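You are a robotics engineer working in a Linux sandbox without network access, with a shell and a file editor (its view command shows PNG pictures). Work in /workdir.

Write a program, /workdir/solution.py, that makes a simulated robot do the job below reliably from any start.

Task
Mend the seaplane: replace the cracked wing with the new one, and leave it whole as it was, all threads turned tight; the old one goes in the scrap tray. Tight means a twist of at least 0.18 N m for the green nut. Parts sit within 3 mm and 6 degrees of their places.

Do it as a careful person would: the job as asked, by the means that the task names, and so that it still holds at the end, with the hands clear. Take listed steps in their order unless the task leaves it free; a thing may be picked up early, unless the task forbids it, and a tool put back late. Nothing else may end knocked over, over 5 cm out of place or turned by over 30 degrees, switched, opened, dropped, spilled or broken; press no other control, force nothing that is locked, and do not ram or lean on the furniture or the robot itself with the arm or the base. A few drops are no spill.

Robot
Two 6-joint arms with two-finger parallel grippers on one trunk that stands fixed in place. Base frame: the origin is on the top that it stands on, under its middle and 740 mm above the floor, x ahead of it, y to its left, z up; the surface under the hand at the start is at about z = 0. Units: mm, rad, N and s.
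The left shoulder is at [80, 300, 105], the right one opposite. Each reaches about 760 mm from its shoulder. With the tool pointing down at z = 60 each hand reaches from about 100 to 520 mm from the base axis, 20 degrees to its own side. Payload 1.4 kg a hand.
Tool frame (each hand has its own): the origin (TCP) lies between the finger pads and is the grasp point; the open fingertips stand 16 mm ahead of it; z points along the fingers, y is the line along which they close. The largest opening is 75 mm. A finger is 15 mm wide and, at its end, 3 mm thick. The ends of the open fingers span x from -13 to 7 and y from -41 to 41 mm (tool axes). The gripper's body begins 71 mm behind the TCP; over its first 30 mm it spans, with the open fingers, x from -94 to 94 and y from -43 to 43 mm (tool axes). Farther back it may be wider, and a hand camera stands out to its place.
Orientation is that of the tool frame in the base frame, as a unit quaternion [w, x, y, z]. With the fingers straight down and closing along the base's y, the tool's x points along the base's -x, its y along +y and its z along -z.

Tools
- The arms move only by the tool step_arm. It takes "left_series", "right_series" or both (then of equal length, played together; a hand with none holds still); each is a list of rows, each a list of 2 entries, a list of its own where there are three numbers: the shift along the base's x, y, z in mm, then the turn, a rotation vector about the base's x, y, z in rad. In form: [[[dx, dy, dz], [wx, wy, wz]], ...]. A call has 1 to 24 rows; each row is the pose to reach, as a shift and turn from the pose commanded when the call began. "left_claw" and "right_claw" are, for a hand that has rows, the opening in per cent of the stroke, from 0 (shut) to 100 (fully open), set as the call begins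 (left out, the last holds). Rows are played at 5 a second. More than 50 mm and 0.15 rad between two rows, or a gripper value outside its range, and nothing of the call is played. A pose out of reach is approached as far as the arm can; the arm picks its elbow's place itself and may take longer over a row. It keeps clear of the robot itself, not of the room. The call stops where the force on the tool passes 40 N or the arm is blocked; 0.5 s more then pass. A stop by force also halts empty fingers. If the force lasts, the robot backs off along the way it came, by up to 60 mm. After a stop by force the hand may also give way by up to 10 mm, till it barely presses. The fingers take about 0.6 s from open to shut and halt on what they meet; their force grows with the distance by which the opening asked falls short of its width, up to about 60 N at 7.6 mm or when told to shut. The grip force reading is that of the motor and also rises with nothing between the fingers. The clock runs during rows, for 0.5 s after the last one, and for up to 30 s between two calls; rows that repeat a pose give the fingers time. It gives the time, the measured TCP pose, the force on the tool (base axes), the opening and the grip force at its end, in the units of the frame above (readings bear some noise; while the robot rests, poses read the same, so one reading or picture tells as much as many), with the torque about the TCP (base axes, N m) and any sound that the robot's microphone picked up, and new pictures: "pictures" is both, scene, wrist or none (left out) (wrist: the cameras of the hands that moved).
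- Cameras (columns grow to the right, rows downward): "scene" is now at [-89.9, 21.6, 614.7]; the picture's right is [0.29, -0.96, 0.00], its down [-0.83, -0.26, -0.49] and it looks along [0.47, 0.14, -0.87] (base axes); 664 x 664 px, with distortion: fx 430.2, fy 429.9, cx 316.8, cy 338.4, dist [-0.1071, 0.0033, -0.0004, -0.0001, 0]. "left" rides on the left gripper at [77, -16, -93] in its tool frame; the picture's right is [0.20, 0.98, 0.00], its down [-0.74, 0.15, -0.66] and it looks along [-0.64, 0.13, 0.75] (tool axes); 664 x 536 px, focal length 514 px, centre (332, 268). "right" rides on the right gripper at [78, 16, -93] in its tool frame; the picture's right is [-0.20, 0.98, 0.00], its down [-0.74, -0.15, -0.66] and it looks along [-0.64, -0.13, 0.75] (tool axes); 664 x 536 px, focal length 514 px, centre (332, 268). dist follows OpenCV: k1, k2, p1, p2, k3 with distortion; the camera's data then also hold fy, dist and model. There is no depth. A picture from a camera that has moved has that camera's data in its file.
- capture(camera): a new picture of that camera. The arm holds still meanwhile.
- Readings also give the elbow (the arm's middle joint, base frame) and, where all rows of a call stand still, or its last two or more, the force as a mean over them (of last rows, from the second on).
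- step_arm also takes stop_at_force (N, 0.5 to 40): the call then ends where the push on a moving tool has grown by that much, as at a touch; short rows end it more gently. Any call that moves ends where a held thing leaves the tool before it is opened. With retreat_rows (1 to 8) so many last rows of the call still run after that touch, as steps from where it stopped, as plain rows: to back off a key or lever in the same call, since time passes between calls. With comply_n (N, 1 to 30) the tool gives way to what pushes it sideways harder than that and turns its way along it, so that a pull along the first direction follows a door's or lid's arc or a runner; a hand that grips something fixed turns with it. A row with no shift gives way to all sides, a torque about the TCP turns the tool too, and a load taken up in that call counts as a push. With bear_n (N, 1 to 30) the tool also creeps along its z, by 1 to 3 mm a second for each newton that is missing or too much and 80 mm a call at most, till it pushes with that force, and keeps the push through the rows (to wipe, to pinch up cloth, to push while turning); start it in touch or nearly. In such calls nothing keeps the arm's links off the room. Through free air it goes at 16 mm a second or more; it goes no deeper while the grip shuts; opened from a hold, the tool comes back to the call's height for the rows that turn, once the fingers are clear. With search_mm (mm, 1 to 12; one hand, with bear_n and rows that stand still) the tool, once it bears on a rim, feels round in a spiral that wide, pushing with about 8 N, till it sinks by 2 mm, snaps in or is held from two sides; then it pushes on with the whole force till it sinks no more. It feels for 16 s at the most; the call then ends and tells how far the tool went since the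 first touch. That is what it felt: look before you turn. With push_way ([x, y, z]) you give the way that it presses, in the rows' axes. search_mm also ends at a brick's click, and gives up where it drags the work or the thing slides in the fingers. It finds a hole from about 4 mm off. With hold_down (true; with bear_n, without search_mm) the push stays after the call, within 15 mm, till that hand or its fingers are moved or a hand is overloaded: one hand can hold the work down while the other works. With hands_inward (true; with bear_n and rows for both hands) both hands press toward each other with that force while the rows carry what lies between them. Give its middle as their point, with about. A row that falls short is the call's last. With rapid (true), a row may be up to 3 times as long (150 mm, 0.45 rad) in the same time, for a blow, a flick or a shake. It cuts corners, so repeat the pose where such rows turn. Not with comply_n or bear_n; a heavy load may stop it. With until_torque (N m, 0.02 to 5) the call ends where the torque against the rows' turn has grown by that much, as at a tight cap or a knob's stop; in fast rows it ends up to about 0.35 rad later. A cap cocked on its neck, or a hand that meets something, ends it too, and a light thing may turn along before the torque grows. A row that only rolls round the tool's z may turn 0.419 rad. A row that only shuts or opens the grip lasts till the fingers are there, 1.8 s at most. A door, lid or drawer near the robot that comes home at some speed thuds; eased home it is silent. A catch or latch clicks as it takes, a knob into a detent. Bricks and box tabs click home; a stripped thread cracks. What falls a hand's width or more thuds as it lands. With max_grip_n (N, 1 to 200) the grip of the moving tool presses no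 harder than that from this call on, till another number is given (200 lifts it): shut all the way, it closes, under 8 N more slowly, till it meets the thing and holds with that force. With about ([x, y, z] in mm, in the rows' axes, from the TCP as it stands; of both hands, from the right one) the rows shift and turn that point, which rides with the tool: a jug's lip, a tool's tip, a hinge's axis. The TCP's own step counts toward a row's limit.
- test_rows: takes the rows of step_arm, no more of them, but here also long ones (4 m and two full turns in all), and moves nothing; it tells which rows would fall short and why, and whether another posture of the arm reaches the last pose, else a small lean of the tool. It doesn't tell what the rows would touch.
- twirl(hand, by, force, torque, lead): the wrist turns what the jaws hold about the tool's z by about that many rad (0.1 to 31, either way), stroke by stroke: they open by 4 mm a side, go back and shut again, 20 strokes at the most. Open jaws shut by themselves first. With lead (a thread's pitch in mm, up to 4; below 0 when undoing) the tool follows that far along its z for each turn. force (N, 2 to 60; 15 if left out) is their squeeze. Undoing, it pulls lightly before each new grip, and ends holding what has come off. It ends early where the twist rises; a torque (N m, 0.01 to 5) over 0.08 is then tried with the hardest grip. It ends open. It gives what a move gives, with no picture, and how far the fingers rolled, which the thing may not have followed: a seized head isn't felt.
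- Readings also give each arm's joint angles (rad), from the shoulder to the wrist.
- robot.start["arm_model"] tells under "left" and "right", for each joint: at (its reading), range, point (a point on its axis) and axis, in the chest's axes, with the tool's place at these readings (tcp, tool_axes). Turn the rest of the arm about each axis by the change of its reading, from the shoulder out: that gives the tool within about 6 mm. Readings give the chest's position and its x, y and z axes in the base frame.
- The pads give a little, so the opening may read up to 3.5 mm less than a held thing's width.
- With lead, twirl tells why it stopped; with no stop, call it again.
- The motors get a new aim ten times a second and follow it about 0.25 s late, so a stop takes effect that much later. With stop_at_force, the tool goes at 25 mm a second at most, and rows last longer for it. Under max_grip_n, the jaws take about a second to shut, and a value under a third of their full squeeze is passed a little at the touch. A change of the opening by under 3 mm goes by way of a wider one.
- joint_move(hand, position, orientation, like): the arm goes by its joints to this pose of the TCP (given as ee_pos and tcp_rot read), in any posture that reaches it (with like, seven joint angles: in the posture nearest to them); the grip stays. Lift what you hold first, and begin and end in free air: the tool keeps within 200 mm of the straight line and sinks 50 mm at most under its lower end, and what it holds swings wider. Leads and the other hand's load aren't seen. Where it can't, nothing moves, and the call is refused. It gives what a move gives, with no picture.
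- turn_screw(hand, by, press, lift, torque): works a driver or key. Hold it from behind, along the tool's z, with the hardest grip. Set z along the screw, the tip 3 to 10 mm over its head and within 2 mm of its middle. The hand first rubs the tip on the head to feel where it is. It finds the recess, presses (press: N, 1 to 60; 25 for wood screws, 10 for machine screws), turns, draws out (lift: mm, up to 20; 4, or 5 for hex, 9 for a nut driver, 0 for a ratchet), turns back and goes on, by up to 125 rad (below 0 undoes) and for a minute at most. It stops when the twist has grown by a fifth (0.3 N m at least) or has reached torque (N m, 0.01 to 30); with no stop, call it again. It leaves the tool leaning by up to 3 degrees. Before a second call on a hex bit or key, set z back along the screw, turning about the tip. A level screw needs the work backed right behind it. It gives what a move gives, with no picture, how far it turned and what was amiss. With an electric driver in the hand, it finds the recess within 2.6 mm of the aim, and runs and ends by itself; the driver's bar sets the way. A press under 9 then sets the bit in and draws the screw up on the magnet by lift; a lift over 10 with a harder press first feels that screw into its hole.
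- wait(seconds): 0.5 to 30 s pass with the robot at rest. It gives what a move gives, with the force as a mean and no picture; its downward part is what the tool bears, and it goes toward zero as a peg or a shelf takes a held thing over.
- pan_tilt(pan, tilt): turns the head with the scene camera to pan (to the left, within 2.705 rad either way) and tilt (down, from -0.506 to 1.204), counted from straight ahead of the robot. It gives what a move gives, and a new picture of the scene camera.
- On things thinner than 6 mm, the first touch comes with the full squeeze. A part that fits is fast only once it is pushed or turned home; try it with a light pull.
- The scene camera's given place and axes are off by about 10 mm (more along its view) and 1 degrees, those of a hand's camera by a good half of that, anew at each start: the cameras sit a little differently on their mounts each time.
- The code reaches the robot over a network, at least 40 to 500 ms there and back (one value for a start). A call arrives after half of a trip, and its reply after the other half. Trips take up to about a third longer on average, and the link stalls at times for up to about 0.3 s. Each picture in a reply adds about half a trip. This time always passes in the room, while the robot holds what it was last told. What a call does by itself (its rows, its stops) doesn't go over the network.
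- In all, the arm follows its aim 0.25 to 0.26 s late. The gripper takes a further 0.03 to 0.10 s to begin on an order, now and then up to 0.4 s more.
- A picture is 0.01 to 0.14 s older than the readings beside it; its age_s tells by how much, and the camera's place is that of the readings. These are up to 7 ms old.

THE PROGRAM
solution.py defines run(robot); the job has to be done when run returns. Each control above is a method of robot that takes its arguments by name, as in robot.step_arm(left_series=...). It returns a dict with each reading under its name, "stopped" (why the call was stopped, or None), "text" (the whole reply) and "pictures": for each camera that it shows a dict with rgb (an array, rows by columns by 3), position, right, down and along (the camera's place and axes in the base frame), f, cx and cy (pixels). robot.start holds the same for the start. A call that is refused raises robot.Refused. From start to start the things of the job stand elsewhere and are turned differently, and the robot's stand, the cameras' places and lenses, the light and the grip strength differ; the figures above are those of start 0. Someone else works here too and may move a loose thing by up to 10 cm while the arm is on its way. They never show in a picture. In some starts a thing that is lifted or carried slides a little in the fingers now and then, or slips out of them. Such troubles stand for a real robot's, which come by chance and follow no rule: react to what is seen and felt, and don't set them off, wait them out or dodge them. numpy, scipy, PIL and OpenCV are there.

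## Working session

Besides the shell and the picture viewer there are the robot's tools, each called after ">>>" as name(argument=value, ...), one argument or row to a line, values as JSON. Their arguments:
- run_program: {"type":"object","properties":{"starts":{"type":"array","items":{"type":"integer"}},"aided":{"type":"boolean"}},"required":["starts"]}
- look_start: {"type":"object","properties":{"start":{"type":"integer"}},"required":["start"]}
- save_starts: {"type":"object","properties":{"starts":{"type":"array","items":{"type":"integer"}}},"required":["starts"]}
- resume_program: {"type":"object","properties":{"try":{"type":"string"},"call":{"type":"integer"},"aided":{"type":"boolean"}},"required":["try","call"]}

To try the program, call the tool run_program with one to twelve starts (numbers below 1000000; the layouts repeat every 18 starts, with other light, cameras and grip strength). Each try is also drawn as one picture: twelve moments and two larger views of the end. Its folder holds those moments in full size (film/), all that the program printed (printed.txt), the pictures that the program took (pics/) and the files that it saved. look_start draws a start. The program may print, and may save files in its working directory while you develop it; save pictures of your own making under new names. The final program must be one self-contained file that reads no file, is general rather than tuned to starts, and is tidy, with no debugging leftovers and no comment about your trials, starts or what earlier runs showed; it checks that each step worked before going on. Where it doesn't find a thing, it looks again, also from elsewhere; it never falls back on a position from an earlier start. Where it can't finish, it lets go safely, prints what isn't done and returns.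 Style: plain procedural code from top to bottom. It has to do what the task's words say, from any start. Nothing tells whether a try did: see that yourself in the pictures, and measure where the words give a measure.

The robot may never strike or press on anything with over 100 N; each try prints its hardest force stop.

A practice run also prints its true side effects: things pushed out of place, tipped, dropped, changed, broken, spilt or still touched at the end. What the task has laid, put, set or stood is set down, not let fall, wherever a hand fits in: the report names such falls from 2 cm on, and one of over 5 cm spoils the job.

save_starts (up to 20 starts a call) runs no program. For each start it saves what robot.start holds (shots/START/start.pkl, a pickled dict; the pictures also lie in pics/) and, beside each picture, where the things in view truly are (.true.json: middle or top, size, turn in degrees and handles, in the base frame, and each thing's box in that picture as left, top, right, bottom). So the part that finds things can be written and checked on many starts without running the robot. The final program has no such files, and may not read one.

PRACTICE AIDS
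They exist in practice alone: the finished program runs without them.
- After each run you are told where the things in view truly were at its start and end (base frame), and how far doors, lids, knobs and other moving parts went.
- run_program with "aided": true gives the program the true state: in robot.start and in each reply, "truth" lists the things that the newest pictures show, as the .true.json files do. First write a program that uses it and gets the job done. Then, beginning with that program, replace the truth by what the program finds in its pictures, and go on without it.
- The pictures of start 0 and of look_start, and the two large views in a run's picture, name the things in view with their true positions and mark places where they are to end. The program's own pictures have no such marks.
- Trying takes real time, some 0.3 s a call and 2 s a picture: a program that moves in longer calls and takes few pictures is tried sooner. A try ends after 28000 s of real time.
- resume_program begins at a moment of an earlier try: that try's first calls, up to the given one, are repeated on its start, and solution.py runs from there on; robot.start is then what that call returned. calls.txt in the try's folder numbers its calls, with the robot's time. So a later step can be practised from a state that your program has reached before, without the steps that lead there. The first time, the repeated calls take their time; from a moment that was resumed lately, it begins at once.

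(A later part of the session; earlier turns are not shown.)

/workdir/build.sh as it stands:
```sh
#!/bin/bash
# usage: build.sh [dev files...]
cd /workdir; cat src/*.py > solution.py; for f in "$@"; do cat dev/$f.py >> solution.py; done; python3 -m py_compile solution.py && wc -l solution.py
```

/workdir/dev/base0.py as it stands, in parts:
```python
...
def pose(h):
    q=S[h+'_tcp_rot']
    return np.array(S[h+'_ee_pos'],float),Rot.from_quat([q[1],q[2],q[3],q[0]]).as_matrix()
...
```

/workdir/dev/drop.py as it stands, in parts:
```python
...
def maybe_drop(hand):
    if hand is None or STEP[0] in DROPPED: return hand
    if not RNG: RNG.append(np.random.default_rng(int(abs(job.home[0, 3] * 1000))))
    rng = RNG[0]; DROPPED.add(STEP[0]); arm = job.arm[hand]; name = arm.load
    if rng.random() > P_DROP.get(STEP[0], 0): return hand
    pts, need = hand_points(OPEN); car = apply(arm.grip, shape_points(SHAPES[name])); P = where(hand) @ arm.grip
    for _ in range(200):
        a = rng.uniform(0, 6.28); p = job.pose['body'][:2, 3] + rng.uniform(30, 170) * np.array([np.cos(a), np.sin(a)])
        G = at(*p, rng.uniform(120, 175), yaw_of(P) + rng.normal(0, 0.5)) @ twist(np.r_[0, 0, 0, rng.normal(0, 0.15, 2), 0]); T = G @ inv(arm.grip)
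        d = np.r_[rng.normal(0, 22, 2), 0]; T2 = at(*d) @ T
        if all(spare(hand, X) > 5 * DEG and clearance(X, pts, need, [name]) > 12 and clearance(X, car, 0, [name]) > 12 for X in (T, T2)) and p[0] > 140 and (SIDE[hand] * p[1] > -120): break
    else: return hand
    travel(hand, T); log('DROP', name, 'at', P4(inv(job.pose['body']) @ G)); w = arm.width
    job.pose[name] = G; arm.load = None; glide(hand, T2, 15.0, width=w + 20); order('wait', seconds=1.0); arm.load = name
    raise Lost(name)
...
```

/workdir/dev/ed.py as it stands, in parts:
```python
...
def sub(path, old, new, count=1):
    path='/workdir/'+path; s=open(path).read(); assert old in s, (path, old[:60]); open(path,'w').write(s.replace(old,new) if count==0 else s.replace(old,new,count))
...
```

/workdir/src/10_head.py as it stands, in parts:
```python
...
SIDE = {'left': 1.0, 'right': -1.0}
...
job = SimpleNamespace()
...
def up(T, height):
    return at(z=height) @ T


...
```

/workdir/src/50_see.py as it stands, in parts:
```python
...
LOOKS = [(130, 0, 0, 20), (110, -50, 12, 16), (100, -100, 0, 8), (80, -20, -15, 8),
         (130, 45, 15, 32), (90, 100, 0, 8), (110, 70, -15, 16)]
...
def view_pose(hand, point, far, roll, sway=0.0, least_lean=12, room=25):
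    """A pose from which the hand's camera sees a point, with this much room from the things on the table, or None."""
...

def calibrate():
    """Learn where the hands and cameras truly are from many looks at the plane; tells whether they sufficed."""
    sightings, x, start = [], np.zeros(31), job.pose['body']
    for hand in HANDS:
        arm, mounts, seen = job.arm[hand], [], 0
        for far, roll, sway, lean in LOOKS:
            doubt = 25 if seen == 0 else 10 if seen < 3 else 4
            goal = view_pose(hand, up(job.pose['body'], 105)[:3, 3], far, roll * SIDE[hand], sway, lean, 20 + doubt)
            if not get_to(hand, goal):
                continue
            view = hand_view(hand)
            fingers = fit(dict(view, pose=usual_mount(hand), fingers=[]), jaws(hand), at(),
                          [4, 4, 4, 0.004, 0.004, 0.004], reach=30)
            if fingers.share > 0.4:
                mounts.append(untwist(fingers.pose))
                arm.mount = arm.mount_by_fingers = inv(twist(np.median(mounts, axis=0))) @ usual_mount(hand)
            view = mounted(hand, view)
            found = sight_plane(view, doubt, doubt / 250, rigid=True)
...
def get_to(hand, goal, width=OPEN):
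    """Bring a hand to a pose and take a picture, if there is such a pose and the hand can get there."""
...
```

```bash
cd /workdir && sed -n 1,330p src/60_carry.py
```

```text
# ---------------------------------------------------------------- taking and putting parts

NEARLY_DOWN = 13.0  # a part that has slid in the fingers, or the fingertips, may touch down so much early


def tip_pose(lean, z):
    """The tool with its fingertips' lowest corner at the height z, leaning about the line they close along."""
    return frame(ry(-lean) @ DOWN, (0, 0, z + 5.5 * abs(np.sin(lean)))) @ at(z=-16)


def over(T, height):
    """The tool drawn back upward from T, square to the line along which its fingers close."""
    return at(*height * unit([0, 0, 1] - T[2, 1] * T[:3, 1])) @ T


def tip_height(name):
    """How deep the fingertips reach, in the part's frame."""
    return -4.5 if name in NUTS else -2.5


def fallen(name):
    return tilt_of(job.pose[name]) > 55 * DEG


def lying_frame(name):
    """For a part that has fallen over: a frame in it with z upward and y along its holes, and its half height."""
    shape, upward = SHAPES[name], job.pose[name][2, :3] * ['wing' not in name, 1, 0]
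    upward = unit(upward if name in NUTS else upward * (np.abs(upward) == np.abs(upward).max()))
    half = (shape['points'] @ upward + shape['bevel']).max()
    return frame(np.c_[np.cross([0, 0, 1], upward), [0, 0, 1], upward]), half


def grips(name):
    """The ways to hold a part, as (cost, hand, tool pose in the part's frame), the best first.

    Beside other things the fingers may be set off the middle, or less deep. On a part that slopes they
    are set uphill, so that the lower one stays off the table.
    """
    def hold(x, yaw, lean, aside, shallow):
        middle = base @ at(x, 0, 0, yaw)
        slope = np.clip(4 * (job.pose[name] @ middle)[2, 1], -1, 1)
        y = np.clip(slope + aside, -1, 1) * (gape(name) - span(name) - 6) / 2
        return middle @ at(0, y, 2.5 * abs(slope)) @ tip_pose(lean * DEG, tips + shallow)

    offsets = [0] if name in NUTS else [0, -12, 12, -30, 30] if name == 'cabin' else [0, -18, 18, -55, 55, -85, 85]
    base, tips, yaws = at(), tip_height(name), np.arange(0, 6.28, symmetry(name)) + 90 * DEG * (name in NUTS)
    asides, shallows = ([0], [0]) if name in job.on_plane else ([0, -1, 1], [0, 7, 13.5] if name == 'cabin' else [0])
    if fallen(name):
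        base, half = lying_frame(name)
        tips, yaws, shallows = half - 11, (0, np.pi), [0]
        offsets = offsets[:1 if half > 30 else None]
    ways = [(abs(lean) + 0.6 * abs(x) + 30 * abs(aside) + 3 * shallow, hand, hold(x, yaw, lean, aside, shallow))
            for x, yaw, lean, aside, shallow, hand in product(offsets, yaws, range(-36, 37, 6), asides, shallows, HANDS)]
    return sorted(ways, key=lambda way: way[0])


def span(name):
    """A part's width between the fingers."""
    return 2 * height_of(name) if name in job.pose and fallen(name) else THICKNESS[name]


def gape(name):
    return span(name) + (25 if name in NUTS else 17)


def way_out(pose, name):
    """How far a part at this pose must rise to be free."""
    local = inv(job.pose['body']) @ pose
    if np.hypot(local[0, 3], local[1, 3]) < 40 and local[2, 3] > 70:
        return STUD_TOP + height_of(name) + 9 - local[2, 3]
    return 45.0


def strain(hand, name, pose, hold):
    """The cost of gripping a part at a pose and lifting it; infinite where the hand can't."""
    T = pose @ hold
    top = up(T, way_out(pose, name) + 3)
    free = min(spare(hand, T), spare(hand, top)) / DEG
    if free < -1 or min(spare(hand, T), spare(hand, raised(hand, top, 0))) < 2.5 * DEG:
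        return np.inf
    doubt = max(0.0, -apply(pose, SHAPES[name]['points'])[:, 2].min()) + 2 * (tilt_of(pose) > 8 * DEG)
    points, need = hand_points(gape(name))
    if clearance(hand, up(T, doubt), points, need, [name]) < -1:
        return np.inf
    room = min(clearance(hand, over(up(T, doubt), height), points, need, [name]) for height in (6, 20, 35, 50))
    if min(room, clearance(hand, up(T, doubt) @ at(y=inv(hold)[1, 3]), *hand_points(span(name)), [name])) < -1:
        return np.inf
    inward = -SIDE[hand] * motor_angles(hand, T)[0] / DEG
    return (3 * max(0.0, 9 - free) + 3 * max(0.0, 6 - room) + 0.5 * max(0.0, inward - 60)
            + 0.03 * np.linalg.norm(T[:3, 3] - foot(hand)))


def room_round(name, pose):
    """The distance of a part at this pose from the nearest other thing."""
    return distance(apply(pose, shape_points(SHAPES[name])), [name]).min()


def can_be_taken(name, ways):
    """Whether a hand gets at a loose part in one of these ways, and nothing stands over it."""
    rooms = [room_round(name, up(job.pose[name], height)) for height in range(0, 50, 7)]
    return min(rooms) > min(rooms[0], 0) - 3 and choose_grip(name, [], ways) is not None


def choose_grip(name, goals, ways):
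    """The best of the ways, as (hand, hold), to bring a part from where it is to one of some poses, or None."""
    best, least = None, np.inf
    for cost, hand, hold in ways:
        total = cost + strain(hand, name, job.pose[name], hold) if cost < least else np.inf
        if total < least:
            total += min((strain(hand, name, goal, hold) for goal in goals), default=0)
            if total < least:
                best, least = (hand, hold), total
    return best


def from_rim(points):
    """How far points lie inside the bare part of the table."""
    cells = np.clip((points[..., :2] - [AREA[0], AREA[2]]) / CELL, 0, np.array(job.room.shape[::-1]) - 1).astype(int)
    return job.room[cells[..., 1], cells[..., 0]]


def free_spots(name):
    """Poses on bare table where a part may lie, clear of the work on the plane; the nearest first."""
    corners = shape_points(SHAPES[name])
    corners = corners[corners[:, 2] < 0][::2]
    grid = np.array(list(product(np.arange(110, 560, 20), np.arange(-540, 550, 20), [height_of(name)])))
    spots = []
    for yaw in np.arange(0, 360, 30) * DEG:
        points = grid[:, None] + corners @ rz(yaw).T
        free = from_rim(points).min(1) > 18
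        for plane, (along, radius) in product((job.pose['body'], job.home), ((0, 135), (110, 90))):
            free &= np.linalg.norm(points[..., :2] - apply(plane, [0, along, 0])[:2], axis=2).min(1) > radius
        spots += [at(*place, yaw) for place in grid[free]]
    return sorted(spots, key=lambda spot: np.linalg.norm(spot[:2, 3] - job.pose['body'][:2, 3]))


def choose_spot(hand, name, hold, takers=()):
    """A free spot near the plane where this hand can lay a part down, and one of the takers can grip it."""
    points, need = hand_points(OPEN)
    best, least = None, np.inf
    for spot in free_spots(name):
        cost, T = 0.1 * np.linalg.norm(spot[:2, 3] - job.pose['body'][:2, 3]), spot @ hold
        if cost > least:
            break
        if spare(hand, up(T, 60)) < 8 * DEG or np.linalg.norm(T[:2, 3] - foot(hand)[:2]) < 190:
            continue
        local = apply(inv(job.pose['body']) @ T, points)
        room = room_round(name, spot)
        if room < 18 or (np.hypot(local[:, 0], local[:, 1]) < 160)[local[:, 2] < 160].any():
            continue
        swing, *_, wrist = motor_angles(hand, T) / DEG
        cost += (2 * max(0.0, 36 - room) + 0.05 * abs(wrist - job.arm[hand].angles[5] / DEG)
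                 + 0.5 * max(0.0, -SIDE[hand] * swing - 45) + 0.5 * max(0.0, abs(spot[1, 3]) - 470)
                 + 60 * sum(gap(spot, shunned)[0] < 80 for shunned in job.shunned))
        if cost < least:
            cost += strain(hand, name, up(spot, NEARLY_DOWN), hold)
            cost += 2 * max(0.0, 30 - clearance(hand, up(T, 130), points, need, [name]))
        if cost < least:
            cost += min((strain(taker, name, spot, way) for _, taker, way in takers), default=0)
        if cost < least:
            best, least = spot, cost
    if best is None:
        raise Stuck(f'there is no free spot for the {name}')
    return best


def look_at(hand, name, doubt):
    """Note from a new picture where a part is; gives how far off its noted pose was."""
    before, view = job.pose[name], hand_view(hand)
    if not (follow_plane(view, doubt) if name in job.on_plane else sight_part(view, name, doubt)):
        raise Lost(name)
    far, angle = gap(before, job.pose[name])
    off = far + 40 * (tilt_of(inv(before) @ job.pose[name]) if name in NUTS else angle)
    if off > 16 and name not in job.on_plane:
        raise Lost(name)
    return off


def close_on(hand, name, force=40):
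    """Shut the jaws; tells whether they hold the part squarely."""
    arm = job.arm[hand]
    set_jaws(hand, 0, touching=True, max_grip_n=force)
    arm.grip = inv(where(hand)) @ job.pose[name]
    arm.grip[1, 3] = 0
    arm.span = span(name)
    return -4.0 < arm.width - arm.span < 1.5


def release(hand, width, strained=False):
    """Open the fingers, after easing off if the arm was pressing or pulling."""
    job.arm[hand].load = None
    if strained:
        glide(hand, where(hand), 4.0, touching=True)
    set_jaws(hand, width)


def let_go(hand, name, rise):
    """Open the jaws and lift the hand; a finger that lies under the part is drawn out first."""
    under = abs(where(hand)[2, 1]) > 0.5
    release(hand, job.arm[hand].width + 7 if under else gape(name), gap(where(hand), aimed(hand))[0] > 4.5)
    if under:
        glide(hand, where(hand) @ at(z=-30), 4.0)
    back_off(hand, rise)


def shun(ways, hand, hold):
    """The ways to hold a part, with those like this one set back."""
    return sorted(((cost + 40 * (other == hand and np.less(gap(way, hold), (25, 1)).all()), other, way)
                   for cost, other, way in ways), key=lambda way: way[0])


def grasp(name, goals, ways):
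    """Grip a part so that it can be brought to one of the goals. Gives the hand, or None if no grip will do."""
    near = max(15, height_of(name) - tip_height(name) + 5)
    for _ in range(5):
        choice = choose_grip(name, goals(), ways)
        if choice is None:
            return None
        hand, hold = choice
        high = STUD_TOP + 12 - job.pose[name][2, 3] - tip_height(name) if name in job.on_plane else 50
        travel(hand, raised(hand, over(job.pose[name] @ hold, near), high - near), gape(name), look=True)
        if look_at(hand, name, 7) > 12:
            continue
        glide(hand, over(job.pose[name] @ hold, near), 10.0, look=True)
        if look_at(hand, name, 3) < 4:
            T = job.pose[name] @ hold
            glide(hand, T, 4.0)
            settle(hand, T, 1.0, 3)
            if gap(where(hand), T)[0] < 3 and close_on(hand, name):
                return hand
            set_jaws(hand, gape(name))
            glide(hand, over(T, near), 6.0)
            ways = shun(ways, hand, hold)
        back_off(hand, high - near)
    raise Stuck(f'the {name} could not be gripped')


def take(name, goals, ways):
    """Grip a part for one of the goals and lift it free. Gives the hand, or None if no grip will do."""
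    for _ in range(4):
        hand = grasp(name, goals, ways)
        if hand is None or lift_free(hand, name, way_out(job.pose[name], name)):
            return hand
        let_go(hand, name, 40)
    raise Stuck(f'the {name} does not come free')


def plane_hangs(hand):
    """Whether a new picture shows the plane drawn up from the table."""
    plane = sight_plane(hand_view(hand), 5, 0.03)
    return plane is not None and (tilt_of(plane.pose) > 1.5 * DEG or plane.pose[2, 3] > 3)


def lift_free(hand, name, rise):
    """Lift a gripped part straight up; if it sticks to something, set it back. Tells whether the part is free."""
    arm, pose, on_plane = job.arm[hand], job.pose[name], job.on_plane
    start, arm.load = pose @ inv(arm.grip), name
    job.on_plane = [part for part in on_plane if part != name]
    for height in np.linspace(9, rise, 1 + int(np.ceil((rise - 9) / (18 if name in on_plane else 50)))):
        glide(hand, raised(hand, start, height), 4.0 if name in on_plane else 8.0, touching=True)
        if where(hand)[2, 3] < start[2, 3] + height - 5.5:
            break
    else:
        if name not in NUTS or pose[2, 3] < SEATED - 3 or not plane_hangs(hand):
            return True
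    glide(hand, start, 3.0, touching=True)
    arm.load, job.pose[name], job.on_plane = None, pose, on_plane
    return False


def check_grip(hand, view):
    """Note from a picture how the part sits in the fingers now; it may have slid between their pads."""
    arm = job.arm[hand]
    name, hiding, across = arm.load, others([arm.load]), np.abs(inv(arm.grip)[:3, 1])
    best, worth = None, -1
    for doubt, x, z, tilt in [(3, 0, 0, 0), *product([6], (0, -8, 8), (0, -8, 8), (0, -0.13, 0.13))]:
        guess = where(hand) @ frame(ry(tilt), (x, 0, z)) @ arm.grip
        spread = np.r_[doubt - (doubt - 0.7) * across, (0.04 if name in NUTS else 0.02) + doubt * 0.012 * across]
        found = fit(view, [(SHAPES[name], at())], guess, spread, hiding, reach_for(view, guess[:3, 3], 3))
        if found.count * found.share > worth:
            best, worth = found, 1.1 * found.count * found.share
        if best.share > 0.7:
            break
    if best.share > 0.55:
        job.pose[name], arm.grip = best.pose, inv(where(hand)) @ best.pose
    return best.share > 0.55


def lower(hand, goal, heights):
    """Bring the held part down over its goal through these heights, until it is blocked; tells whether it is down."""
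    grip = job.arm[hand].grip
    T = goal @ inv(grip)
    for height in heights:
        drop = aimed(hand)[2, 3] - T[2, 3] - height
        stopped = glide(hand, raised(hand, T, height), max(2.0, drop / 4), touching=True)
        above = (where(hand) @ grip)[2, 3] - goal[2, 3]
        if stopped or above > max(height, 0) + 4:
            break
    return above < NEARLY_DOWN


def lay_down(hand, spot, posture=at()):
    """Set the held part down in this posture at a level spot and let go; tells whether it lies there."""
    arm, goal = job.arm[hand], spot @ posture
    name = arm.load
    if not get_to(hand, up(goal, 45) @ inv(arm.grip), None):
        return False
    check_grip(hand, hand_view(hand))
    if not lower(hand, goal, (30, 18, 6, -2)):
        back_off(hand, 45)
        return False
    job.pose[name] = spot
    let_go(hand, name, 35)
    look_at(hand, name, 4)
    return True


def line_up(hand, place, gap_below):
    """Hold the part just over the studs' tips, in line with them; gives its goal, or None."""
    arm = job.arm[hand]
    name = arm.load
    high = STUD_TOP + height_of(name) - place[2, 3]
    travel(hand, raised(hand, job.pose['body'] @ place @ inv(arm.grip), high + gap_below + 3), look=True)
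    for _ in range(5):
        view = hand_view(hand)
        before = job.pose['body'] @ place @ inv(arm.grip)
        if not check_grip(hand, view):
            return None
        if not follow_plane(view):
            refind_plane(name)
```

```bash
cd /workdir && sed -n 331,600p src/60_carry.py
```

```text
            return None
        T = job.pose['body'] @ place @ inv(arm.grip)
        far, angle = gap(before, T)
        if spare(hand, T) < 0 or spare(hand, raised(hand, T, high + gap_below)) < 0:
            return None
        if far > 10:
            travel(hand, raised(hand, T, high + gap_below + 3))
        else:
            settle(hand, raised(hand, T, high + gap_below), 0.8, 4)
        if far < 1.5 and angle < 2 * DEG:
            return job.pose['body'] @ place
    return None


def slide_on(hand, place):
    """Lower the held part over the two studs and let go; tells whether it went down."""
    arm = job.arm[hand]
    name = arm.load
    high = STUD_TOP + height_of(name) - place[2, 3]
    for aside in ((0, 0), (0, 0), (1.5, 0), (-1.5, 0), (0, 1.5), (0, -1.5)):
        goal = line_up(hand, place, 6)
        if goal is None:
            continue
        heights = [high + 3.5, high + 1, high - 2, high - 6, *np.arange(high - 13, 5, -13), 2, -2]
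        if lower(hand, goal @ at(*aside), heights):
            job.pose[name] = goal
            job.on_plane.append(name)
            let_go(hand, name, 30)
            return True
        glide(hand, raised(hand, goal @ inv(arm.grip), high + 9), 5.0)
    return False


def recover(name):
    """Lift the hands clear, and find the plane and a lost part again."""
    for hand, arm in job.arm.items():
        if not arm.parked:
            release(hand, max(arm.width, gape(name)))
            back_off(hand, 40)
    last = job.pose.pop(name) if name in job.pose and name not in job.on_plane else job.pose.get(name)
    near_studs = last is None or np.linalg.norm(last[:2, 3] - job.pose['body'][:2, 3]) < 70
    refind_plane(name)
    if name in job.on_plane:
        job.on_plane.remove(name)
        del job.pose[name]
    if not (near_studs and find_on_studs(name)):
        locate(name, [] if last is None else [last])
        if last is not None:
            job.pose[name] = nearest_turn(name, job.pose[name], last)
        x, y, z = (inv(job.pose['body'] @ PLACES[name]) @ job.pose[name])[:3, 3]
        if name in NUTS and np.hypot(x, y) < 4 and z > -3:
            job.pose[name] = job.pose['body'] @ seat(name)
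            job.on_plane.append(name)


def top_part():
    return max((name for name in job.on_plane if name not in NUTS), key=lambda name: PLACES[name][2, 3])


def slide_plane(goal):
    """Slide the plane over the table to a pose, holding it by its topmost part."""
    name = top_part()
    hand = grasp(name, lambda: [goal @ seat(name)], grips(name))
    if hand is None:
        raise Stuck('the seaplane is out of reach')
    T = goal @ seat(name) @ inv(job.arm[hand].grip)
    glide(hand, T, 4.0, touching=True)
    glide(hand, at(*np.clip((T - where(hand))[:2, 3], -16, 16)) @ T, 4.0, touching=True)
    put_plane(where(hand) @ job.arm[hand].grip @ inv(job.pose[name]) @ job.pose['body'])
    release(hand, gape(name), strained=True)
    back_off(hand, 35)
    look_at(hand, name, 7)


def room_for(name):
    """The nearest pose to which the plane can be slid so that a hand gets at a part beside it, or None."""
    def uncovers(pose):
        put_plane(pose)
        free = can_be_taken(name, plain)
        put_plane(here)
        return free

    def room(pose):
        return distance(apply(pose, points), job.on_plane).min()

    here, handle, plain = job.pose['body'], top_part(), [way for way in grips(name) if way[0] < 40]
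    points = np.vstack([apply(PLACES[part], SHAPES[part]['points'][::3]) for part in job.on_plane])
    least, rides = min(10, room(here) - 2), apply(job.pose[name], SHAPES[name]['points'])[:, 2].min() > 40
    if handle == 'body' or rides or not uncovers(at(1000) @ here):
        return None
    moves = product((35, 60, 90, 120, 150), (0, -20, 20, -40, 40, -60, 60), np.arange(0, 360, 30) * DEG)
    for far, yaw, way in sorted(moves, key=lambda move: move[0] + 1.5 * abs(move[1])):
        goal = at(far * np.cos(way), far * np.sin(way)) @ here @ at(yaw=yaw * DEG)
        if (all(room(blend(here, goal, share)) > least for share in np.linspace(1, 0.1, 10))
                and uncovers(blend(here, goal, 0.7)) and uncovers(goal)
                and choose_grip(handle, [goal @ seat(handle)], grips(handle))):
            return goal
    return None


def nudge(name):
    """Push a part toward the open with the shut fingertips; tells whether a hand found room for that."""
    pose, far = job.pose[name], 30 + 0.6 * SHAPES[name]['boxes'][0, 1]
    ways = [rz(yaw_of(pose) + k * 15 * DEG)[:, 0] for k in range(24)]
    rooms = np.minimum([[room_round(name, at(*way * by) @ pose) for by in np.linspace(0, far, 6)] for way in ways], 40)
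    for k in np.argsort(-rooms.sum(1)):
        if rooms[k].min() < min(rooms[k, 0], 10) - 3:
            continue
        eye = pose[:3, 3] - 200 * ways[k]
        behind = eye + (cast([(SHAPES[name], at(*-eye) @ pose)], ways[k][None])[0][0] - 13) * ways[k]
        for lean, yaw, hand in product((0, 12, -12, 24, 36), range(0, 360, 30), HANDS):
            T = at(*behind, yaw * DEG) @ tip_pose(lean * DEG, -2)
            end = at(*ways[k] * (far + 13)) @ T
            stations = [(up(T, 20), ()), (up(T, 45), ()), (T, ()), (blend(T, end, 0.5), [name]), (end, [name]),
                        (up(end, 35), [name])]
            if all(spare(hand, X) > 4 * DEG and clearance(hand, X, *hand_points(0), but) > 0 for X, but in stations):
                set_jaws(hand, 0)
                travel(hand, up(T, 45))
                if not glide(hand, T, 6.0):
                    glide(hand, end, 4.0)
                back_off(hand, 35)
                return True
    return False


def fetch_out(name, rather_push):
    """Free a part that lies hemmed in: push it, or slide the plane away from it for a while."""
    stood, aside = job.pose['body'], room_for(name)
    if (aside is None or rather_push) and nudge(name):
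        raise Lost(name)
    if aside is not None:
        slide_plane(aside)
    put_aside(take_for(name, list, grips(name)))
    if aside is not None:
        slide_plane(stood)


def keep_trying(name, done, attempt):
    """Repeat an attempt on a part until its aim is reached; a part that is lost or has fallen over is seen to."""
    lost, stuck, setbacks, fetches = name not in job.pose, False, 0, 0
    for _ in range(14):
        try:
            for hand in HANDS:
                if stuck and job.arm[hand].load:
                    put_aside(hand)
            if lost or stuck:
                recover(name)
            lost = stuck = False
            if done():
                return
            if name not in job.on_plane and not can_be_taken(name, grips(name)):
                fetches += 1
                fetch_out(name, rather_push=fetches % 2 == 0)
            elif fallen(name):
                put_aside(take_for(name, list, grips(name)))
            else:
                attempt()
        except Lost:
            lost, stuck = True, False
        except Stuck:
            stuck, setbacks = True, setbacks + 1
            if setbacks == 3:
                raise
    if lost or stuck or not done():
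        raise Stuck(f'the work on the {name} did not succeed')


def tipping_posture(name):
    """The pose, relative to lying flat, in which a fallen part is set on an edge so that it tips upright."""
    (lie, half), roll, height = lying_frame(name), 55 * DEG, height_of(name)
    yaw = -yaw_of(frame(rx(90 * DEG)) @ inv(lie))
    return at(z=half * np.cos(roll) + height * np.sin(roll) - height, yaw=yaw) @ frame(rx(roll)) @ inv(lie)


def put_aside(hand, takers=()):
    """Lay the held part flat on a free spot of the table."""
    arm = job.arm[hand]
    name = arm.load
    posture = tipping_posture(name) if abs(arm.grip[1, 2]) > 0.7 else at()
    for _ in range(3):
        note_bare_table(scene_view(0.6 * SIDE[hand]))
        spot = choose_spot(hand, name, posture @ inv(arm.grip), takers)
        if lay_down(hand, spot, posture):
            return
        job.shunned.append(spot)
    raise Stuck(f'the {name} could not be laid down')


def lies_free(name):
    """Whether a part lies flat on the table, clear of the plane and of the tray."""
    pose = job.pose[name]
    return (name not in job.on_plane and tilt_of(pose) < 8 * DEG and pose[2, 3] < height_of(name) + 7
            and np.linalg.norm(pose[:2, 3] - job.pose['body'][:2, 3]) > 135 and not in_tray(name))


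def take_off(name):
    """Take a part off the plane and lay it on the table."""
    def attempt():
        if name in NUTS and name in job.on_plane:
            put_aside(unscrew(name))
        else:
            put_aside(take_for(name, list, grips(name)))

    keep_trying(name, lambda: lies_free(name), attempt)


def take_for(name, goals, ways):
    """Take a part in one of these ways for one of the goals, first laying it elsewhere if need be."""
    hand = take(name, goals, ways)
    if hand is None:
        hand = take(name, list, grips(name))
        if hand is not None:
            put_aside(hand, [(cost, taker, hold) for cost, taker, hold in ways
                             if min((strain(taker, name, goal, hold) for goal in goals()), default=0) < np.inf][:12])
            hand = take(name, goals, ways)
    if hand is None:
        raise Stuck(f'the {name} is out of reach')
    return hand


def easiest(hand, goals):
    arm = job.arm[hand]
    return min(goals, key=lambda goal: (strain(hand, arm.load, goal, inv(arm.grip)), -spare(hand, goal @ inv(arm.grip))))


def in_tray(name):
    x, y, z = np.abs(apply(inv(job.pose['tray']) @ job.pose[name], shape_points(SHAPES[name]))).max(0)
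    return x < 160 and y < 55 and z < 12 + 2 * height_of(name)


def scrap(name):
    """Lay a part in the tray."""
    def goals():
        return [job.pose['tray'] @ at(0, 0, 4 + height_of(name), yaw) for yaw in (0, np.pi)]

    def attempt():
        hand = take_for(name, goals, grips(name))
        if not lay_down(hand, easiest(hand, goals())):
            put_aside(hand)
        find_tray()

    find_tray()
    keep_trying(name, lambda: in_tray(name), attempt)


def put_on(name):
    """Bring a part to its place on the studs. After a miss, another way of holding it is preferred."""
    missed = []

    def goals():
        return [job.pose['body'] @ PLACES[name] @ at(yaw=yaw) for yaw in (0, np.pi)[:1 + (name == 'new wing')]]

    def attempt():
        ways = grips(name)
        for hand, hold in missed:
            ways = shun(ways, hand, hold)
        hand = take_for(name, goals, ways)
        if not slide_on(hand, inv(job.pose['body']) @ easiest(hand, goals())):
            missed.append((hand, inv(job.arm[hand].grip)))
            put_aside(hand)
        elif not sight_on_studs(hand_view(hand), name):
            raise Lost(name)

    keep_trying(name, lambda: name in job.on_plane, attempt)
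```

```bash
cd /workdir && cat src/70_nuts.py src/80_run.py; cat dev/t30.py dev/ed.py
```

```text
# ---------------------------------------------------------------- the nuts

PITCH = 2.0
PRESS = 13.0  # N; borne down on so hard, the plane turns on the table only at well over the twist asked
TIGHT = 0.25  # N m; the least reading that counts as tight, over the 0.18 asked because the reading is rough
UTMOST = 0.55  # N m; the reading at which to stop even though the plane stands fast


def nut_hold(nut, yaw, lean):
    """The tool on a nut, turned to this yaw about it."""
    return at(*nut[:3, 3], yaw) @ tip_pose(lean, tip_height(NUTS[0]))


def roll_range(hand, nut, lean):
    """The least and greatest yaw of the longest turn that the arm can make about a nut."""
    yaws = np.arctan2(*(nut[:3, 3] - foot(hand))[1::-1]) + np.arange(-130, 131, 4) * DEG
    best, first = (yaws[0], yaws[0]), None
    for yaw in yaws:
        if spare(hand, nut_hold(nut, yaw, lean)) < 3 * DEG:
            first = None
        else:
            first = yaw if first is None else first
            best = max(best, (first, yaw), key=np.ptp)
    return best


def choose_turner(name):
    """The hand and lean that make the longest strokes on a nut at the top of its stud."""
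    nut = level(job.pose['body'] @ PLACES[name], FREE + 2)

    def worth(choice):
        hand, lean = choice
        stroke = 60 * min(3, (np.ptp(roll_range(hand, nut, lean)) / DEG - 4) // 60)
        if np.ptp(roll_range(hand, up(nut, 8), lean)) < 70 * DEG:
            return -np.inf
        return stroke - 4.5 * abs(lean) / DEG - 0.1 * np.linalg.norm(nut[:3, 3] - foot(hand))

    return max(((hand, lean * DEG) for hand in HANDS for lean in (0, 4, 8, 12, 16, 20, 25)), key=worth)


def next_stroke(hand, nut, lean, way):
    """The yaw at which to grip a nut's flats for a turn this way, and how far the arm can then turn."""
    low, high = roll_range(hand, up(nut, 1), lean)
    begin, end = (low, high) if way > 0 else (high, low)
    yaw = begin + way * (way * (yaw_of(nut) + 30 * DEG - begin) % (60 * DEG))
    return yaw, way * (end - yaw)


def roll_path(hand, name, goal, angle, step=0.14):
    """Motor angles that turn the tool about a nut's axis by this angle, so that it ends at the goal."""
    def turned(T, by):
        axis = at(*apply(T @ inv(goal), job.pose[name][:3, 3]))
        return axis @ at(yaw=by) @ inv(axis) @ T

    start, unturned = aimed(hand), turned(goal, -angle)
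    return [motor_angles(hand, turned(blend(start, unturned, share), angle * share))
            for share in np.linspace(0, 1, int(abs(angle) / step) + 2)[1:]]


def look_at_nut(hand, name):
    if not sight_on_studs(hand_view(hand), name):
        raise Lost(name)


def reach_nut(hand, name, lean, way):
    """Bring the open fingers down round a nut that is on its stud."""
    for _ in range(4):
        before = job.pose[name]
        T = nut_hold(before, next_stroke(hand, before, lean, way)[0], lean)
        travel(hand, raised(hand, T, FREE + 22 - before[2, 3]), gape(name), look=True)
        look_at_nut(hand, name)
        if gap(before, job.pose[name])[0] < 8:
            if not glide(hand, frame(T[:3, :3], T[:3, 3] + job.pose[name][:3, 3] - before[:3, 3]), 6.0):
                return
            back_off(hand, 26)
    raise Lost(name)


def grip_nut(hand, name, lean, way, force=25):
    """Turn the open fingers back round a nut and shut them on its flats; gives how far they can turn it."""
    def roll_back(look):
        yaw, ahead = next_stroke(hand, job.pose[name], lean, way)
        T = nut_hold(job.pose[name], yaw, lean)
        angle = motor_angles(hand, T)[5] - job.arm[hand].aim[5]
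        angle += wrap(yaw_of(T) - yaw_of(aimed(hand)) - angle)
        if look or abs(angle) > 5 * DEG:
            path = roll_path(hand, name, T, angle, 0.25)
            play_rows(hand, path + path[-1:] * 2, gape(name), look=look, rapid=True)
        return T, ahead

    for _ in range(3):
        roll_back(True)
        look_at_nut(hand, name)
        T, ahead = roll_back(False)
        settle(hand, T, 1.0, 3)
        if close_on(hand, name, force):
            return ahead
        set_jaws(hand, gape(name))
    raise Lost(name)


def turn_nut(hand, name, angle, press=0.0):
    """Turn the gripped nut along its thread, and meanwhile draw the plane back toward where it stood."""
    nut = job.pose[name]
    homeward = (job.home @ PLACES[name])[:2, 3] - nut[:2, 3]
    homeward *= min(1.0, 4.0 / max(np.linalg.norm(homeward), 0.1)) * abs(angle) / np.pi * (not press)
    z = np.clip(nut[2, 3] + PITCH * angle / (2 * np.pi), SEATED, FREE)
    job.pose[name] = at(*(nut[:2, 3] + homeward), z, yaw_of(nut) + angle)
    T = up(job.pose[name] @ inv(job.arm[hand].grip), -press)
    play_rows(hand, roll_path(hand, name, T, angle), touching=True)


def unscrew(name):
    """Turn a nut off its stud; gives the hand that then holds it."""
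    hand, lean = choose_turner(name)
    reach_nut(hand, name, lean, 1)
    for _ in range(45):
        ahead = grip_nut(hand, name, lean, 1)
        left = (FREE - job.pose[name][2, 3]) / PITCH * 2 * np.pi
        turn_nut(hand, name, min(ahead, np.pi, max(left, 0) + 120 * DEG))
        if job.pose[name][2, 3] > FREE - 1.1 and lift_free(hand, name, 9):
            back_off(hand, 12)
            return hand
        release(hand, gape(name))
    raise Stuck(f'the {name} does not come off')


def start_thread(name):
    """Fetch a nut, set it on its stud and turn it until the thread holds it. Gives the hand and its lean."""
    hand, lean = choose_turner(name)
    arm, hold = job.arm[hand], at(yaw=90 * DEG) @ tip_pose(lean, tip_height(name))
    take_for(name, list, [(0, hand, at(yaw=k * 60 * DEG) @ hold) for k in range(6)])
    for aside in ((0, 0), (0, 0), (1, 0), (-1, 0), (0, 1), (0, -1)):
        top = level(job.pose['body'] @ PLACES[name], FREE)
        yaw = roll_range(hand, up(top, 9), lean)[1] - 6 * DEG
        place = inv(job.pose['body']) @ level(nut_hold(top, yaw, lean) @ arm.grip, FREE)
        place[:2, 3] = PLACES[name][:2, 3] + aside
        goal = line_up(hand, place, 4)
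        if goal is None:
            continue
        lower(hand, goal, (-3,))
        job.pose[name] = goal
        turn_nut(hand, name, -min(np.pi, yaw - roll_range(hand, top, lean)[0]), press=3)
        T = where(hand)
        glide(hand, up(T, 5), 2.0, touching=True)
        if where(hand)[2, 3] < T[2, 3] + 2.5:
            job.on_plane.append(name)
            release(hand, gape(name), strained=True)
            return hand, lean
        back_off(hand, 10)
    put_aside(hand)
    raise Lost(name)


def twist_on_nut(hand):
    """The twist that the fingers put on the nut, by two reckonings of which the lesser counts (N m)."""
    force, moment = np.array(job.now[hand + '_force']), job.now[hand + '_moment'][2]
    return min(moment, moment + np.cross(where(hand)[:3, 0] * WRIST_TO_TCP[0] / 1000, force)[2])


def bear_and_turn(hand, name, lean):
    """Bear down on a nut and make one stroke in small steps; tells whether it has become tight."""
    arm, step = job.arm[hand], 9 * DEG
    ahead = grip_nut(hand, name, lean, -1, force=200)
    nut, yaws, twists, tight = job.pose[name], [], [], False
    play_rows(hand, [pressing(hand, nut @ inv(arm.grip), PRESS * k / 4) for k in (1, 2, 3)], touching=True)
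    for turned in np.arange(0, ahead, step):
        play_rows(hand, [pressing(hand, nut @ at(yaw=-turned) @ inv(arm.grip), PRESS)], touching=True, look=True)
        twists.append(twist_on_nut(hand))
        height = max(SEATED, nut[2, 3] - PITCH * turned / (2 * np.pi))
        job.pose[name] = held = level(where(hand) @ arm.grip, height)
        seen = follow_plane(hand_view(hand), 7, 0.01, [name])
        job.pose[name] = held
        yaws.append(yaw_of(job.pose['body']))
        dragged = wrap(yaws[-3:][0] - yaws[-1])
        tight = (dragged > 5 * DEG and max(twists[-2:]) > TIGHT) or min(twists[-2:]) > UTMOST
        if tight or not seen or dragged > 1.4 * step:
            break
    release(hand, gape(name), strained=True)
    return tight


def screw_on(name):
    """Bring a nut onto its stud, if it is not there, and turn it down until it all but touches the wing."""
    def is_down():
        return name in job.on_plane and job.pose[name][2, 3] < SEATED + 0.8

    def attempt():
        if name in job.on_plane:
            hand, lean = choose_turner(name)
            reach_nut(hand, name, lean, -1)
        else:
            hand, lean = start_thread(name)
        for strokes in range(45):
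            if is_down():
                break
            if strokes > 2 and job.pose[name][2, 3] > FREE - 1.0:
                put_aside(unscrew(name))
                return
            ahead = grip_nut(hand, name, lean, -1)
            left = (job.pose[name][2, 3] - SEATED - 0.5) / PITCH * 2 * np.pi
            turn_nut(hand, name, -np.clip(left, 0, min(ahead, np.pi)))
            release(hand, gape(name))
        back_off(hand, 30)

    keep_trying(name, is_down, attempt)


def straighten(ahead, within):
    """Slide the plane to where it stood, or turned `ahead` of that by what the tightening will turn it back."""
    name = 'yellow wing'

    def is_straight():
        far, angle = gap(job.pose['body'], job.home @ at(yaw=ahead))
        return name in job.on_plane and far < 25 and angle < within

    try:
        keep_trying(name, is_straight, lambda: slide_plane(job.home @ at(yaw=ahead)))
    except Stuck:
        put_on(name)


def tighten(name):
    """Turn a nut home until it is tight, and note how it then stands."""
    def attempt():
        screw_on(name)
        hand, lean = choose_turner(name)
        reach_nut(hand, name, lean, -1)
        tight = any(bear_and_turn(hand, name, lean) for _ in range(5))
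        back_off(hand, 30)
        look_at_nut(hand, name)
        if tight and job.pose[name][2, 3] < SEATED + 0.8:
            job.tight[name] = yaw_of(seat(name))

    keep_trying(name, lambda: name in job.tight, attempt)


def check_nuts():
    """Look whether each nut still stands as it did when it was tight, and if not tighten it again."""
    for name in NUTS:
        if not find_on_studs(name) or wrap(yaw_of(seat(name)) - job.tight[name], symmetry(name)) > 5 * DEG:
            del job.tight[name]
            tighten(name)


# ---------------------------------------------------------------- the job

def begin(robot):
    job.robot, job.scene_mount = robot, at()
    job.arm = {hand: SimpleNamespace(offsets=np.zeros(6), stand=at(), angles=np.zeros(6), ahead=np.zeros(6), width=OPEN,
                                     mount=usual_mount(hand), mount_by_fingers=usual_mount(hand),
                                     parked=True, load=None, grip=None, span=None) for hand in HANDS}
    job.pose, job.tight = {'robot': at(), 'left arm': at(*foot('left')), 'right arm': at(*foot('right'))}, {}
    job.on_plane = [name for name in PLACES if name != 'new wing']
    job.bare, job.shunned, job.glimpses = np.uint8(0), [], deque(maxlen=3)
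    take_in(dict(robot.start, pictures={}))
    for arm in job.arm.values():
        arm.aim = arm.angles


def take_apart(name):
    """Take a part off. One that falls where no hand gets at it is left until the wings are out of the way."""
    try:
        take_off(name)
    except Stuck:
        if name in job.on_plane or any(arm.load for arm in job.arm.values()):
            raise


def gather():
    for name in NUTS + ('yellow wing', 'cabin'):
        take_off(name)


def set_down_here(hand):
    """Lower the held part until it rests on something, and let go."""
    name = job.arm[hand].load
    pose = where(hand) @ job.arm[hand].grip
    height = apply(pose, shape_points(SHAPES[name]))[:, 2].min()
    lower(hand, up(pose, -height), [*np.arange(height - 6, 0, -6), -2])
    let_go(hand, name, 40)


def leave_safely():
    """Put down whatever is held and take the hands out of the way."""
    for hand, arm in job.arm.items():
        for way in (put_aside, set_down_here):
            with suppress(Stuck, Lost):
                if arm.load:
                    way(hand)
        with suppress(Stuck, Lost):
            if not arm.parked:
                release(hand, arm.width + 20, strained=True)
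                back_off(hand, 40)
                park(hand)


STEPS = [('find the things', survey),
         ('take off the first nut', take_apart, 'first nut'),
         ('take off the second nut', take_apart, 'second nut'),
         ('take off the yellow wing', take_apart, 'yellow wing'),
         ('take off the cabin', take_apart, 'cabin'),
         ('lay the cracked wing in the scrap tray', scrap, 'cracked wing'),
         ('have all parts at hand', gather),
         ('put on the new wing', put_on, 'new wing'),
         ('put on the cabin', put_on, 'cabin'),
         ('put on the yellow wing', put_on, 'yellow wing'),
         ('screw on the first nut', screw_on, 'first nut'),
         ('screw on the second nut', screw_on, 'second nut'),
         ('turn the seaplane back', straighten, 12 * DEG, 9 * DEG),
         ('tighten the first nut', tighten, 'first nut'),
         ('tighten the second nut', tighten, 'second nut'),
         ('set the seaplane straight', straighten, 0, 22 * DEG),
         ('check the nuts', check_nuts),
         ('fold the arms away', park_both)]


def run(robot):
    begin(robot)
    for k, (_, step, *what) in enumerate(STEPS):
        try:
            step(*what)
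        except Exception as trouble:
            print(f'Stopped: {trouble}. Not done: ' + '; '.join(words for words, *_ in STEPS[k:]) + '.')
            leave_safely()
            return
    print('The seaplane is mended: the new wing is on, both nuts are tight, the cracked wing is in the tray.')
exec(open('/workdir/dev/lib.py').read())
class Rb: pass
rng=np.random.default_rng(0)
for s in range(18):
    rb=Rb(); rb.start=pickle.load(open(f'/workdir/shots/{s}/start.pkl','rb')); begin(rb)
    th={t['name']:t for t in json.load(open(sorted(glob.glob(f'/workdir/shots/{s}/pics/*scene*.true.json'))[0]))['things']}
    c=th['cabin block']; out=[]
    for rep in range(3):
        body=at(*(np.array(c['centre'][:2])+rng.normal(0,12,2)),0,(c['yaw']+rng.normal(0,3))*DEG)
        job.pose.update({n:body@PLACES[n] for n in job.on_plane})
        if 'seaplane leaflet' in th: l=th['seaplane leaflet']; job.pose['leaflet']=at(l['centre'][0]-145,l['centre'][1],0,(l['yaw']+90)*DEG)
        r=[]
        for hand in HANDS:
            arm=job.arm[hand]; arm.angles=arm.aim=PARKED*[SIDE[hand],1,1,1,1,1]; seen=0; txt=''
            for far,roll,sway,lean in LOOKS:
                doubt=25 if seen==0 else 10 if seen<3 else 4
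                g=view_pose(hand,up(body,105)[:3,3],far,roll*SIDE[hand],sway,lean,20+doubt)
                if g is None: txt+='-'; continue
                try: free_way(hand,g,OPEN); arm.angles=arm.aim=motor_angles(hand,g); seen+=1; txt+='#'
                except Stuck: txt+='x'
            r.append(txt)
        out.append('/'.join(r))
    print(s,c['centre'][:2],*out)
import re
def sub(path, old, new, count=1):
    path='/workdir/'+path; s=open(path).read(); assert old in s, (path, old[:60]); open(path,'w').write(s.replace(old,new) if count==0 else s.replace(old,new,count))
def fn(path, name, new):
    path='/workdir/'+path; s=open(path).read()
    i=s.index('\ndef '+name+'(')+1; j=re.search(r'\n\n\n(?=\S)|\n*\Z', s[i:]).start()+i
    open(path,'w').write(s[:i]+new.strip('\n')+s[j:] if new.strip() else s[:i]+s[j:].lstrip('\n'))
H,SH,V,A,S,C,N,R=['src/%s.py'%n for n in '10_head 20_shapes 30_vision 40_arm 50_see 60_carry 70_nuts 80_run'.split()]
```

```bash
cd /workdir && sed -i 's/clearance(X, pts, need, \[name\])/clearance(hand, X, pts, need, [name])/; s/clearance(X, car, 0, \[name\])/clearance(hand, X, car, 0, [name])/' dev/drop.py && cat dev/lib.py && ./build.sh && time python3 dev/t30.py
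```

```text
import glob,pickle,json,time,sys
exec(''.join(open(f).read() for f in sorted(glob.glob('/workdir/src/*.py'))))
np.set_printoptions(precision=2,suppress=True,linewidth=190)
def D6(T): return untwist(T)*[1,1,1,57.3,57.3,57.3]
def fresh():
    job.scene_mount, job.leeway = at(), 30
    job.arm = {hand: SimpleNamespace(offsets=np.zeros(6), play=0.0, angles=np.zeros(6), width=OPEN, stand=at(), mount=usual_mount(hand), mount_by_fingers=usual_mount(hand), load=None, grip=None) for hand in HANDS}
    job.pose = {'robot': at()}
2194 solution.py
0 [228.0, 71.0] #######/######- #######/######- #######/######-
1 [180.0, -6.0] #-##--#/###-##- #-##--#/###-### #-##--#/###-##-
2 [253.0, -20.0] ####-##/######- ####-##/####### ####-##/#######
3 [289.0, 31.0] #######/####### #######/####### #######/#######
4 [206.0, -45.0] #-##--#/####### ####-##/####### ####-##/######-
5 [302.0, -1.0] #######/####### #######/####### #######/#######
6 [217.0, 24.0] #######/#####-- #######/######- #-#####/######-
7 [319.0, 16.0] #######/####### #######/####### #######/#######
8 [249.0, -47.0] ####-##/####### ####-##/######- ####-##/######-
9 [253.0, -8.0] ####-##/######- ####-##/######- ####-##/#######
10 [177.0, 32.0] #######/###-#-- #######/###-#-- #######/###-#--
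11 [164.0, 66.0] #######/##--#-- #######/##--#-- #######/##--#--
12 [165.0, 29.0] #######/###-#-- #######/###-#-- #######/###-#--
13 [301.0, 82.0] #######/####### #######/####### #######/#######
14 [267.0, 69.0] #######/######- #######/######- #######/######-
15 [352.0, -100.0] #######/####### #######/####### #######/#######
16 [313.0, 114.0] #######/####### #######/####### #######/#######
17 [215.0, 39.0] #######/######- #######/######- #######/###-#--
real	1m0.623s
user	1m0.695s
sys	0m0.084s
```

```bash
cd /workdir && cat > /tmp/e.py <<'EOF'
exec(open('/workdir/dev/ed.py').read())
sub(S,'''def calibrate():''','''def calibration_pose(hand, far, roll, sway, lean, room):
    """The pose for one of the LOOKS; where the robot itself is in the way, with less roll or another sway."""
    point = up(job.pose['body'], 105)[:3, 3]
    poses = (view_pose(hand, point, far, share * roll * SIDE[hand], sway + more, lean, room)
             for share, more in product((1, 0.75, 0.5), (0, 14, -14)))
    return next((T for T in poses if T is not None), None)


def calibrate():''')
sub(S,'''        for far, roll, sway, lean in LOOKS:
            doubt = 25 if seen == 0 else 10 if seen < 3 else 4
            goal = view_pose(hand, up(job.pose['body'], 105)[:3, 3], far, roll * SIDE[hand], sway, lean, 20 + doubt)
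            if not get_to(hand, goal):
''','''        for look in LOOKS:
            doubt = 25 if seen == 0 else 10 if seen < 3 else 4
            if not get_to(hand, calibration_pose(hand, *look, 20 + doubt)):
''')
sub('dev/t30.py',"g=view_pose(hand,up(body,105)[:3,3],far,roll*SIDE[hand],sway,lean,20+doubt)","g=calibration_pose(hand,far,roll,sway,lean,20+doubt)")
EOF
python3 /tmp/e.py && time python3 dev/t30.py
```

```text
0 [228.0, 71.0] #######/####### #######/####### #######/#######
1 [180.0, -6.0] #######/####### #######/####### #######/#######
2 [253.0, -20.0] #######/####### #######/####### #######/#######
3 [289.0, 31.0] #######/####### #######/####### #######/#######
4 [206.0, -45.0] #######/####### #######/####### #######/#######
5 [302.0, -1.0] #######/####### #######/####### #######/#######
6 [217.0, 24.0] #######/####### #######/####### #######/#######
7 [319.0, 16.0] #######/####### #######/####### #######/#######
8 [249.0, -47.0] #######/####### #######/####### #######/#######
9 [253.0, -8.0] #######/####### #######/####### #######/#######
10 [177.0, 32.0] #######/####### #######/####### #######/#######
11 [164.0, 66.0] #######/####### #######/####### #######/#######
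12 [165.0, 29.0] #######/####### #######/####### #######/#######
13 [301.0, 82.0] #######/####### #######/####### #######/#######
14 [267.0, 69.0] #######/####### #######/####### #######/#######
15 [352.0, -100.0] #######/####### #######/####### #######/#######
16 [313.0, 114.0] #######/####### #######/####### #######/#######
17 [215.0, 39.0] #######/####### #######/####### #######/#######
real	2m22.011s
user	2m4.906s
sys	0m0.109s
```

```bash
cd /workdir && ./build.sh hook && rm -rf dev/src_030 && cp -r src dev/src_030
```

```text
2285 solution.py
```

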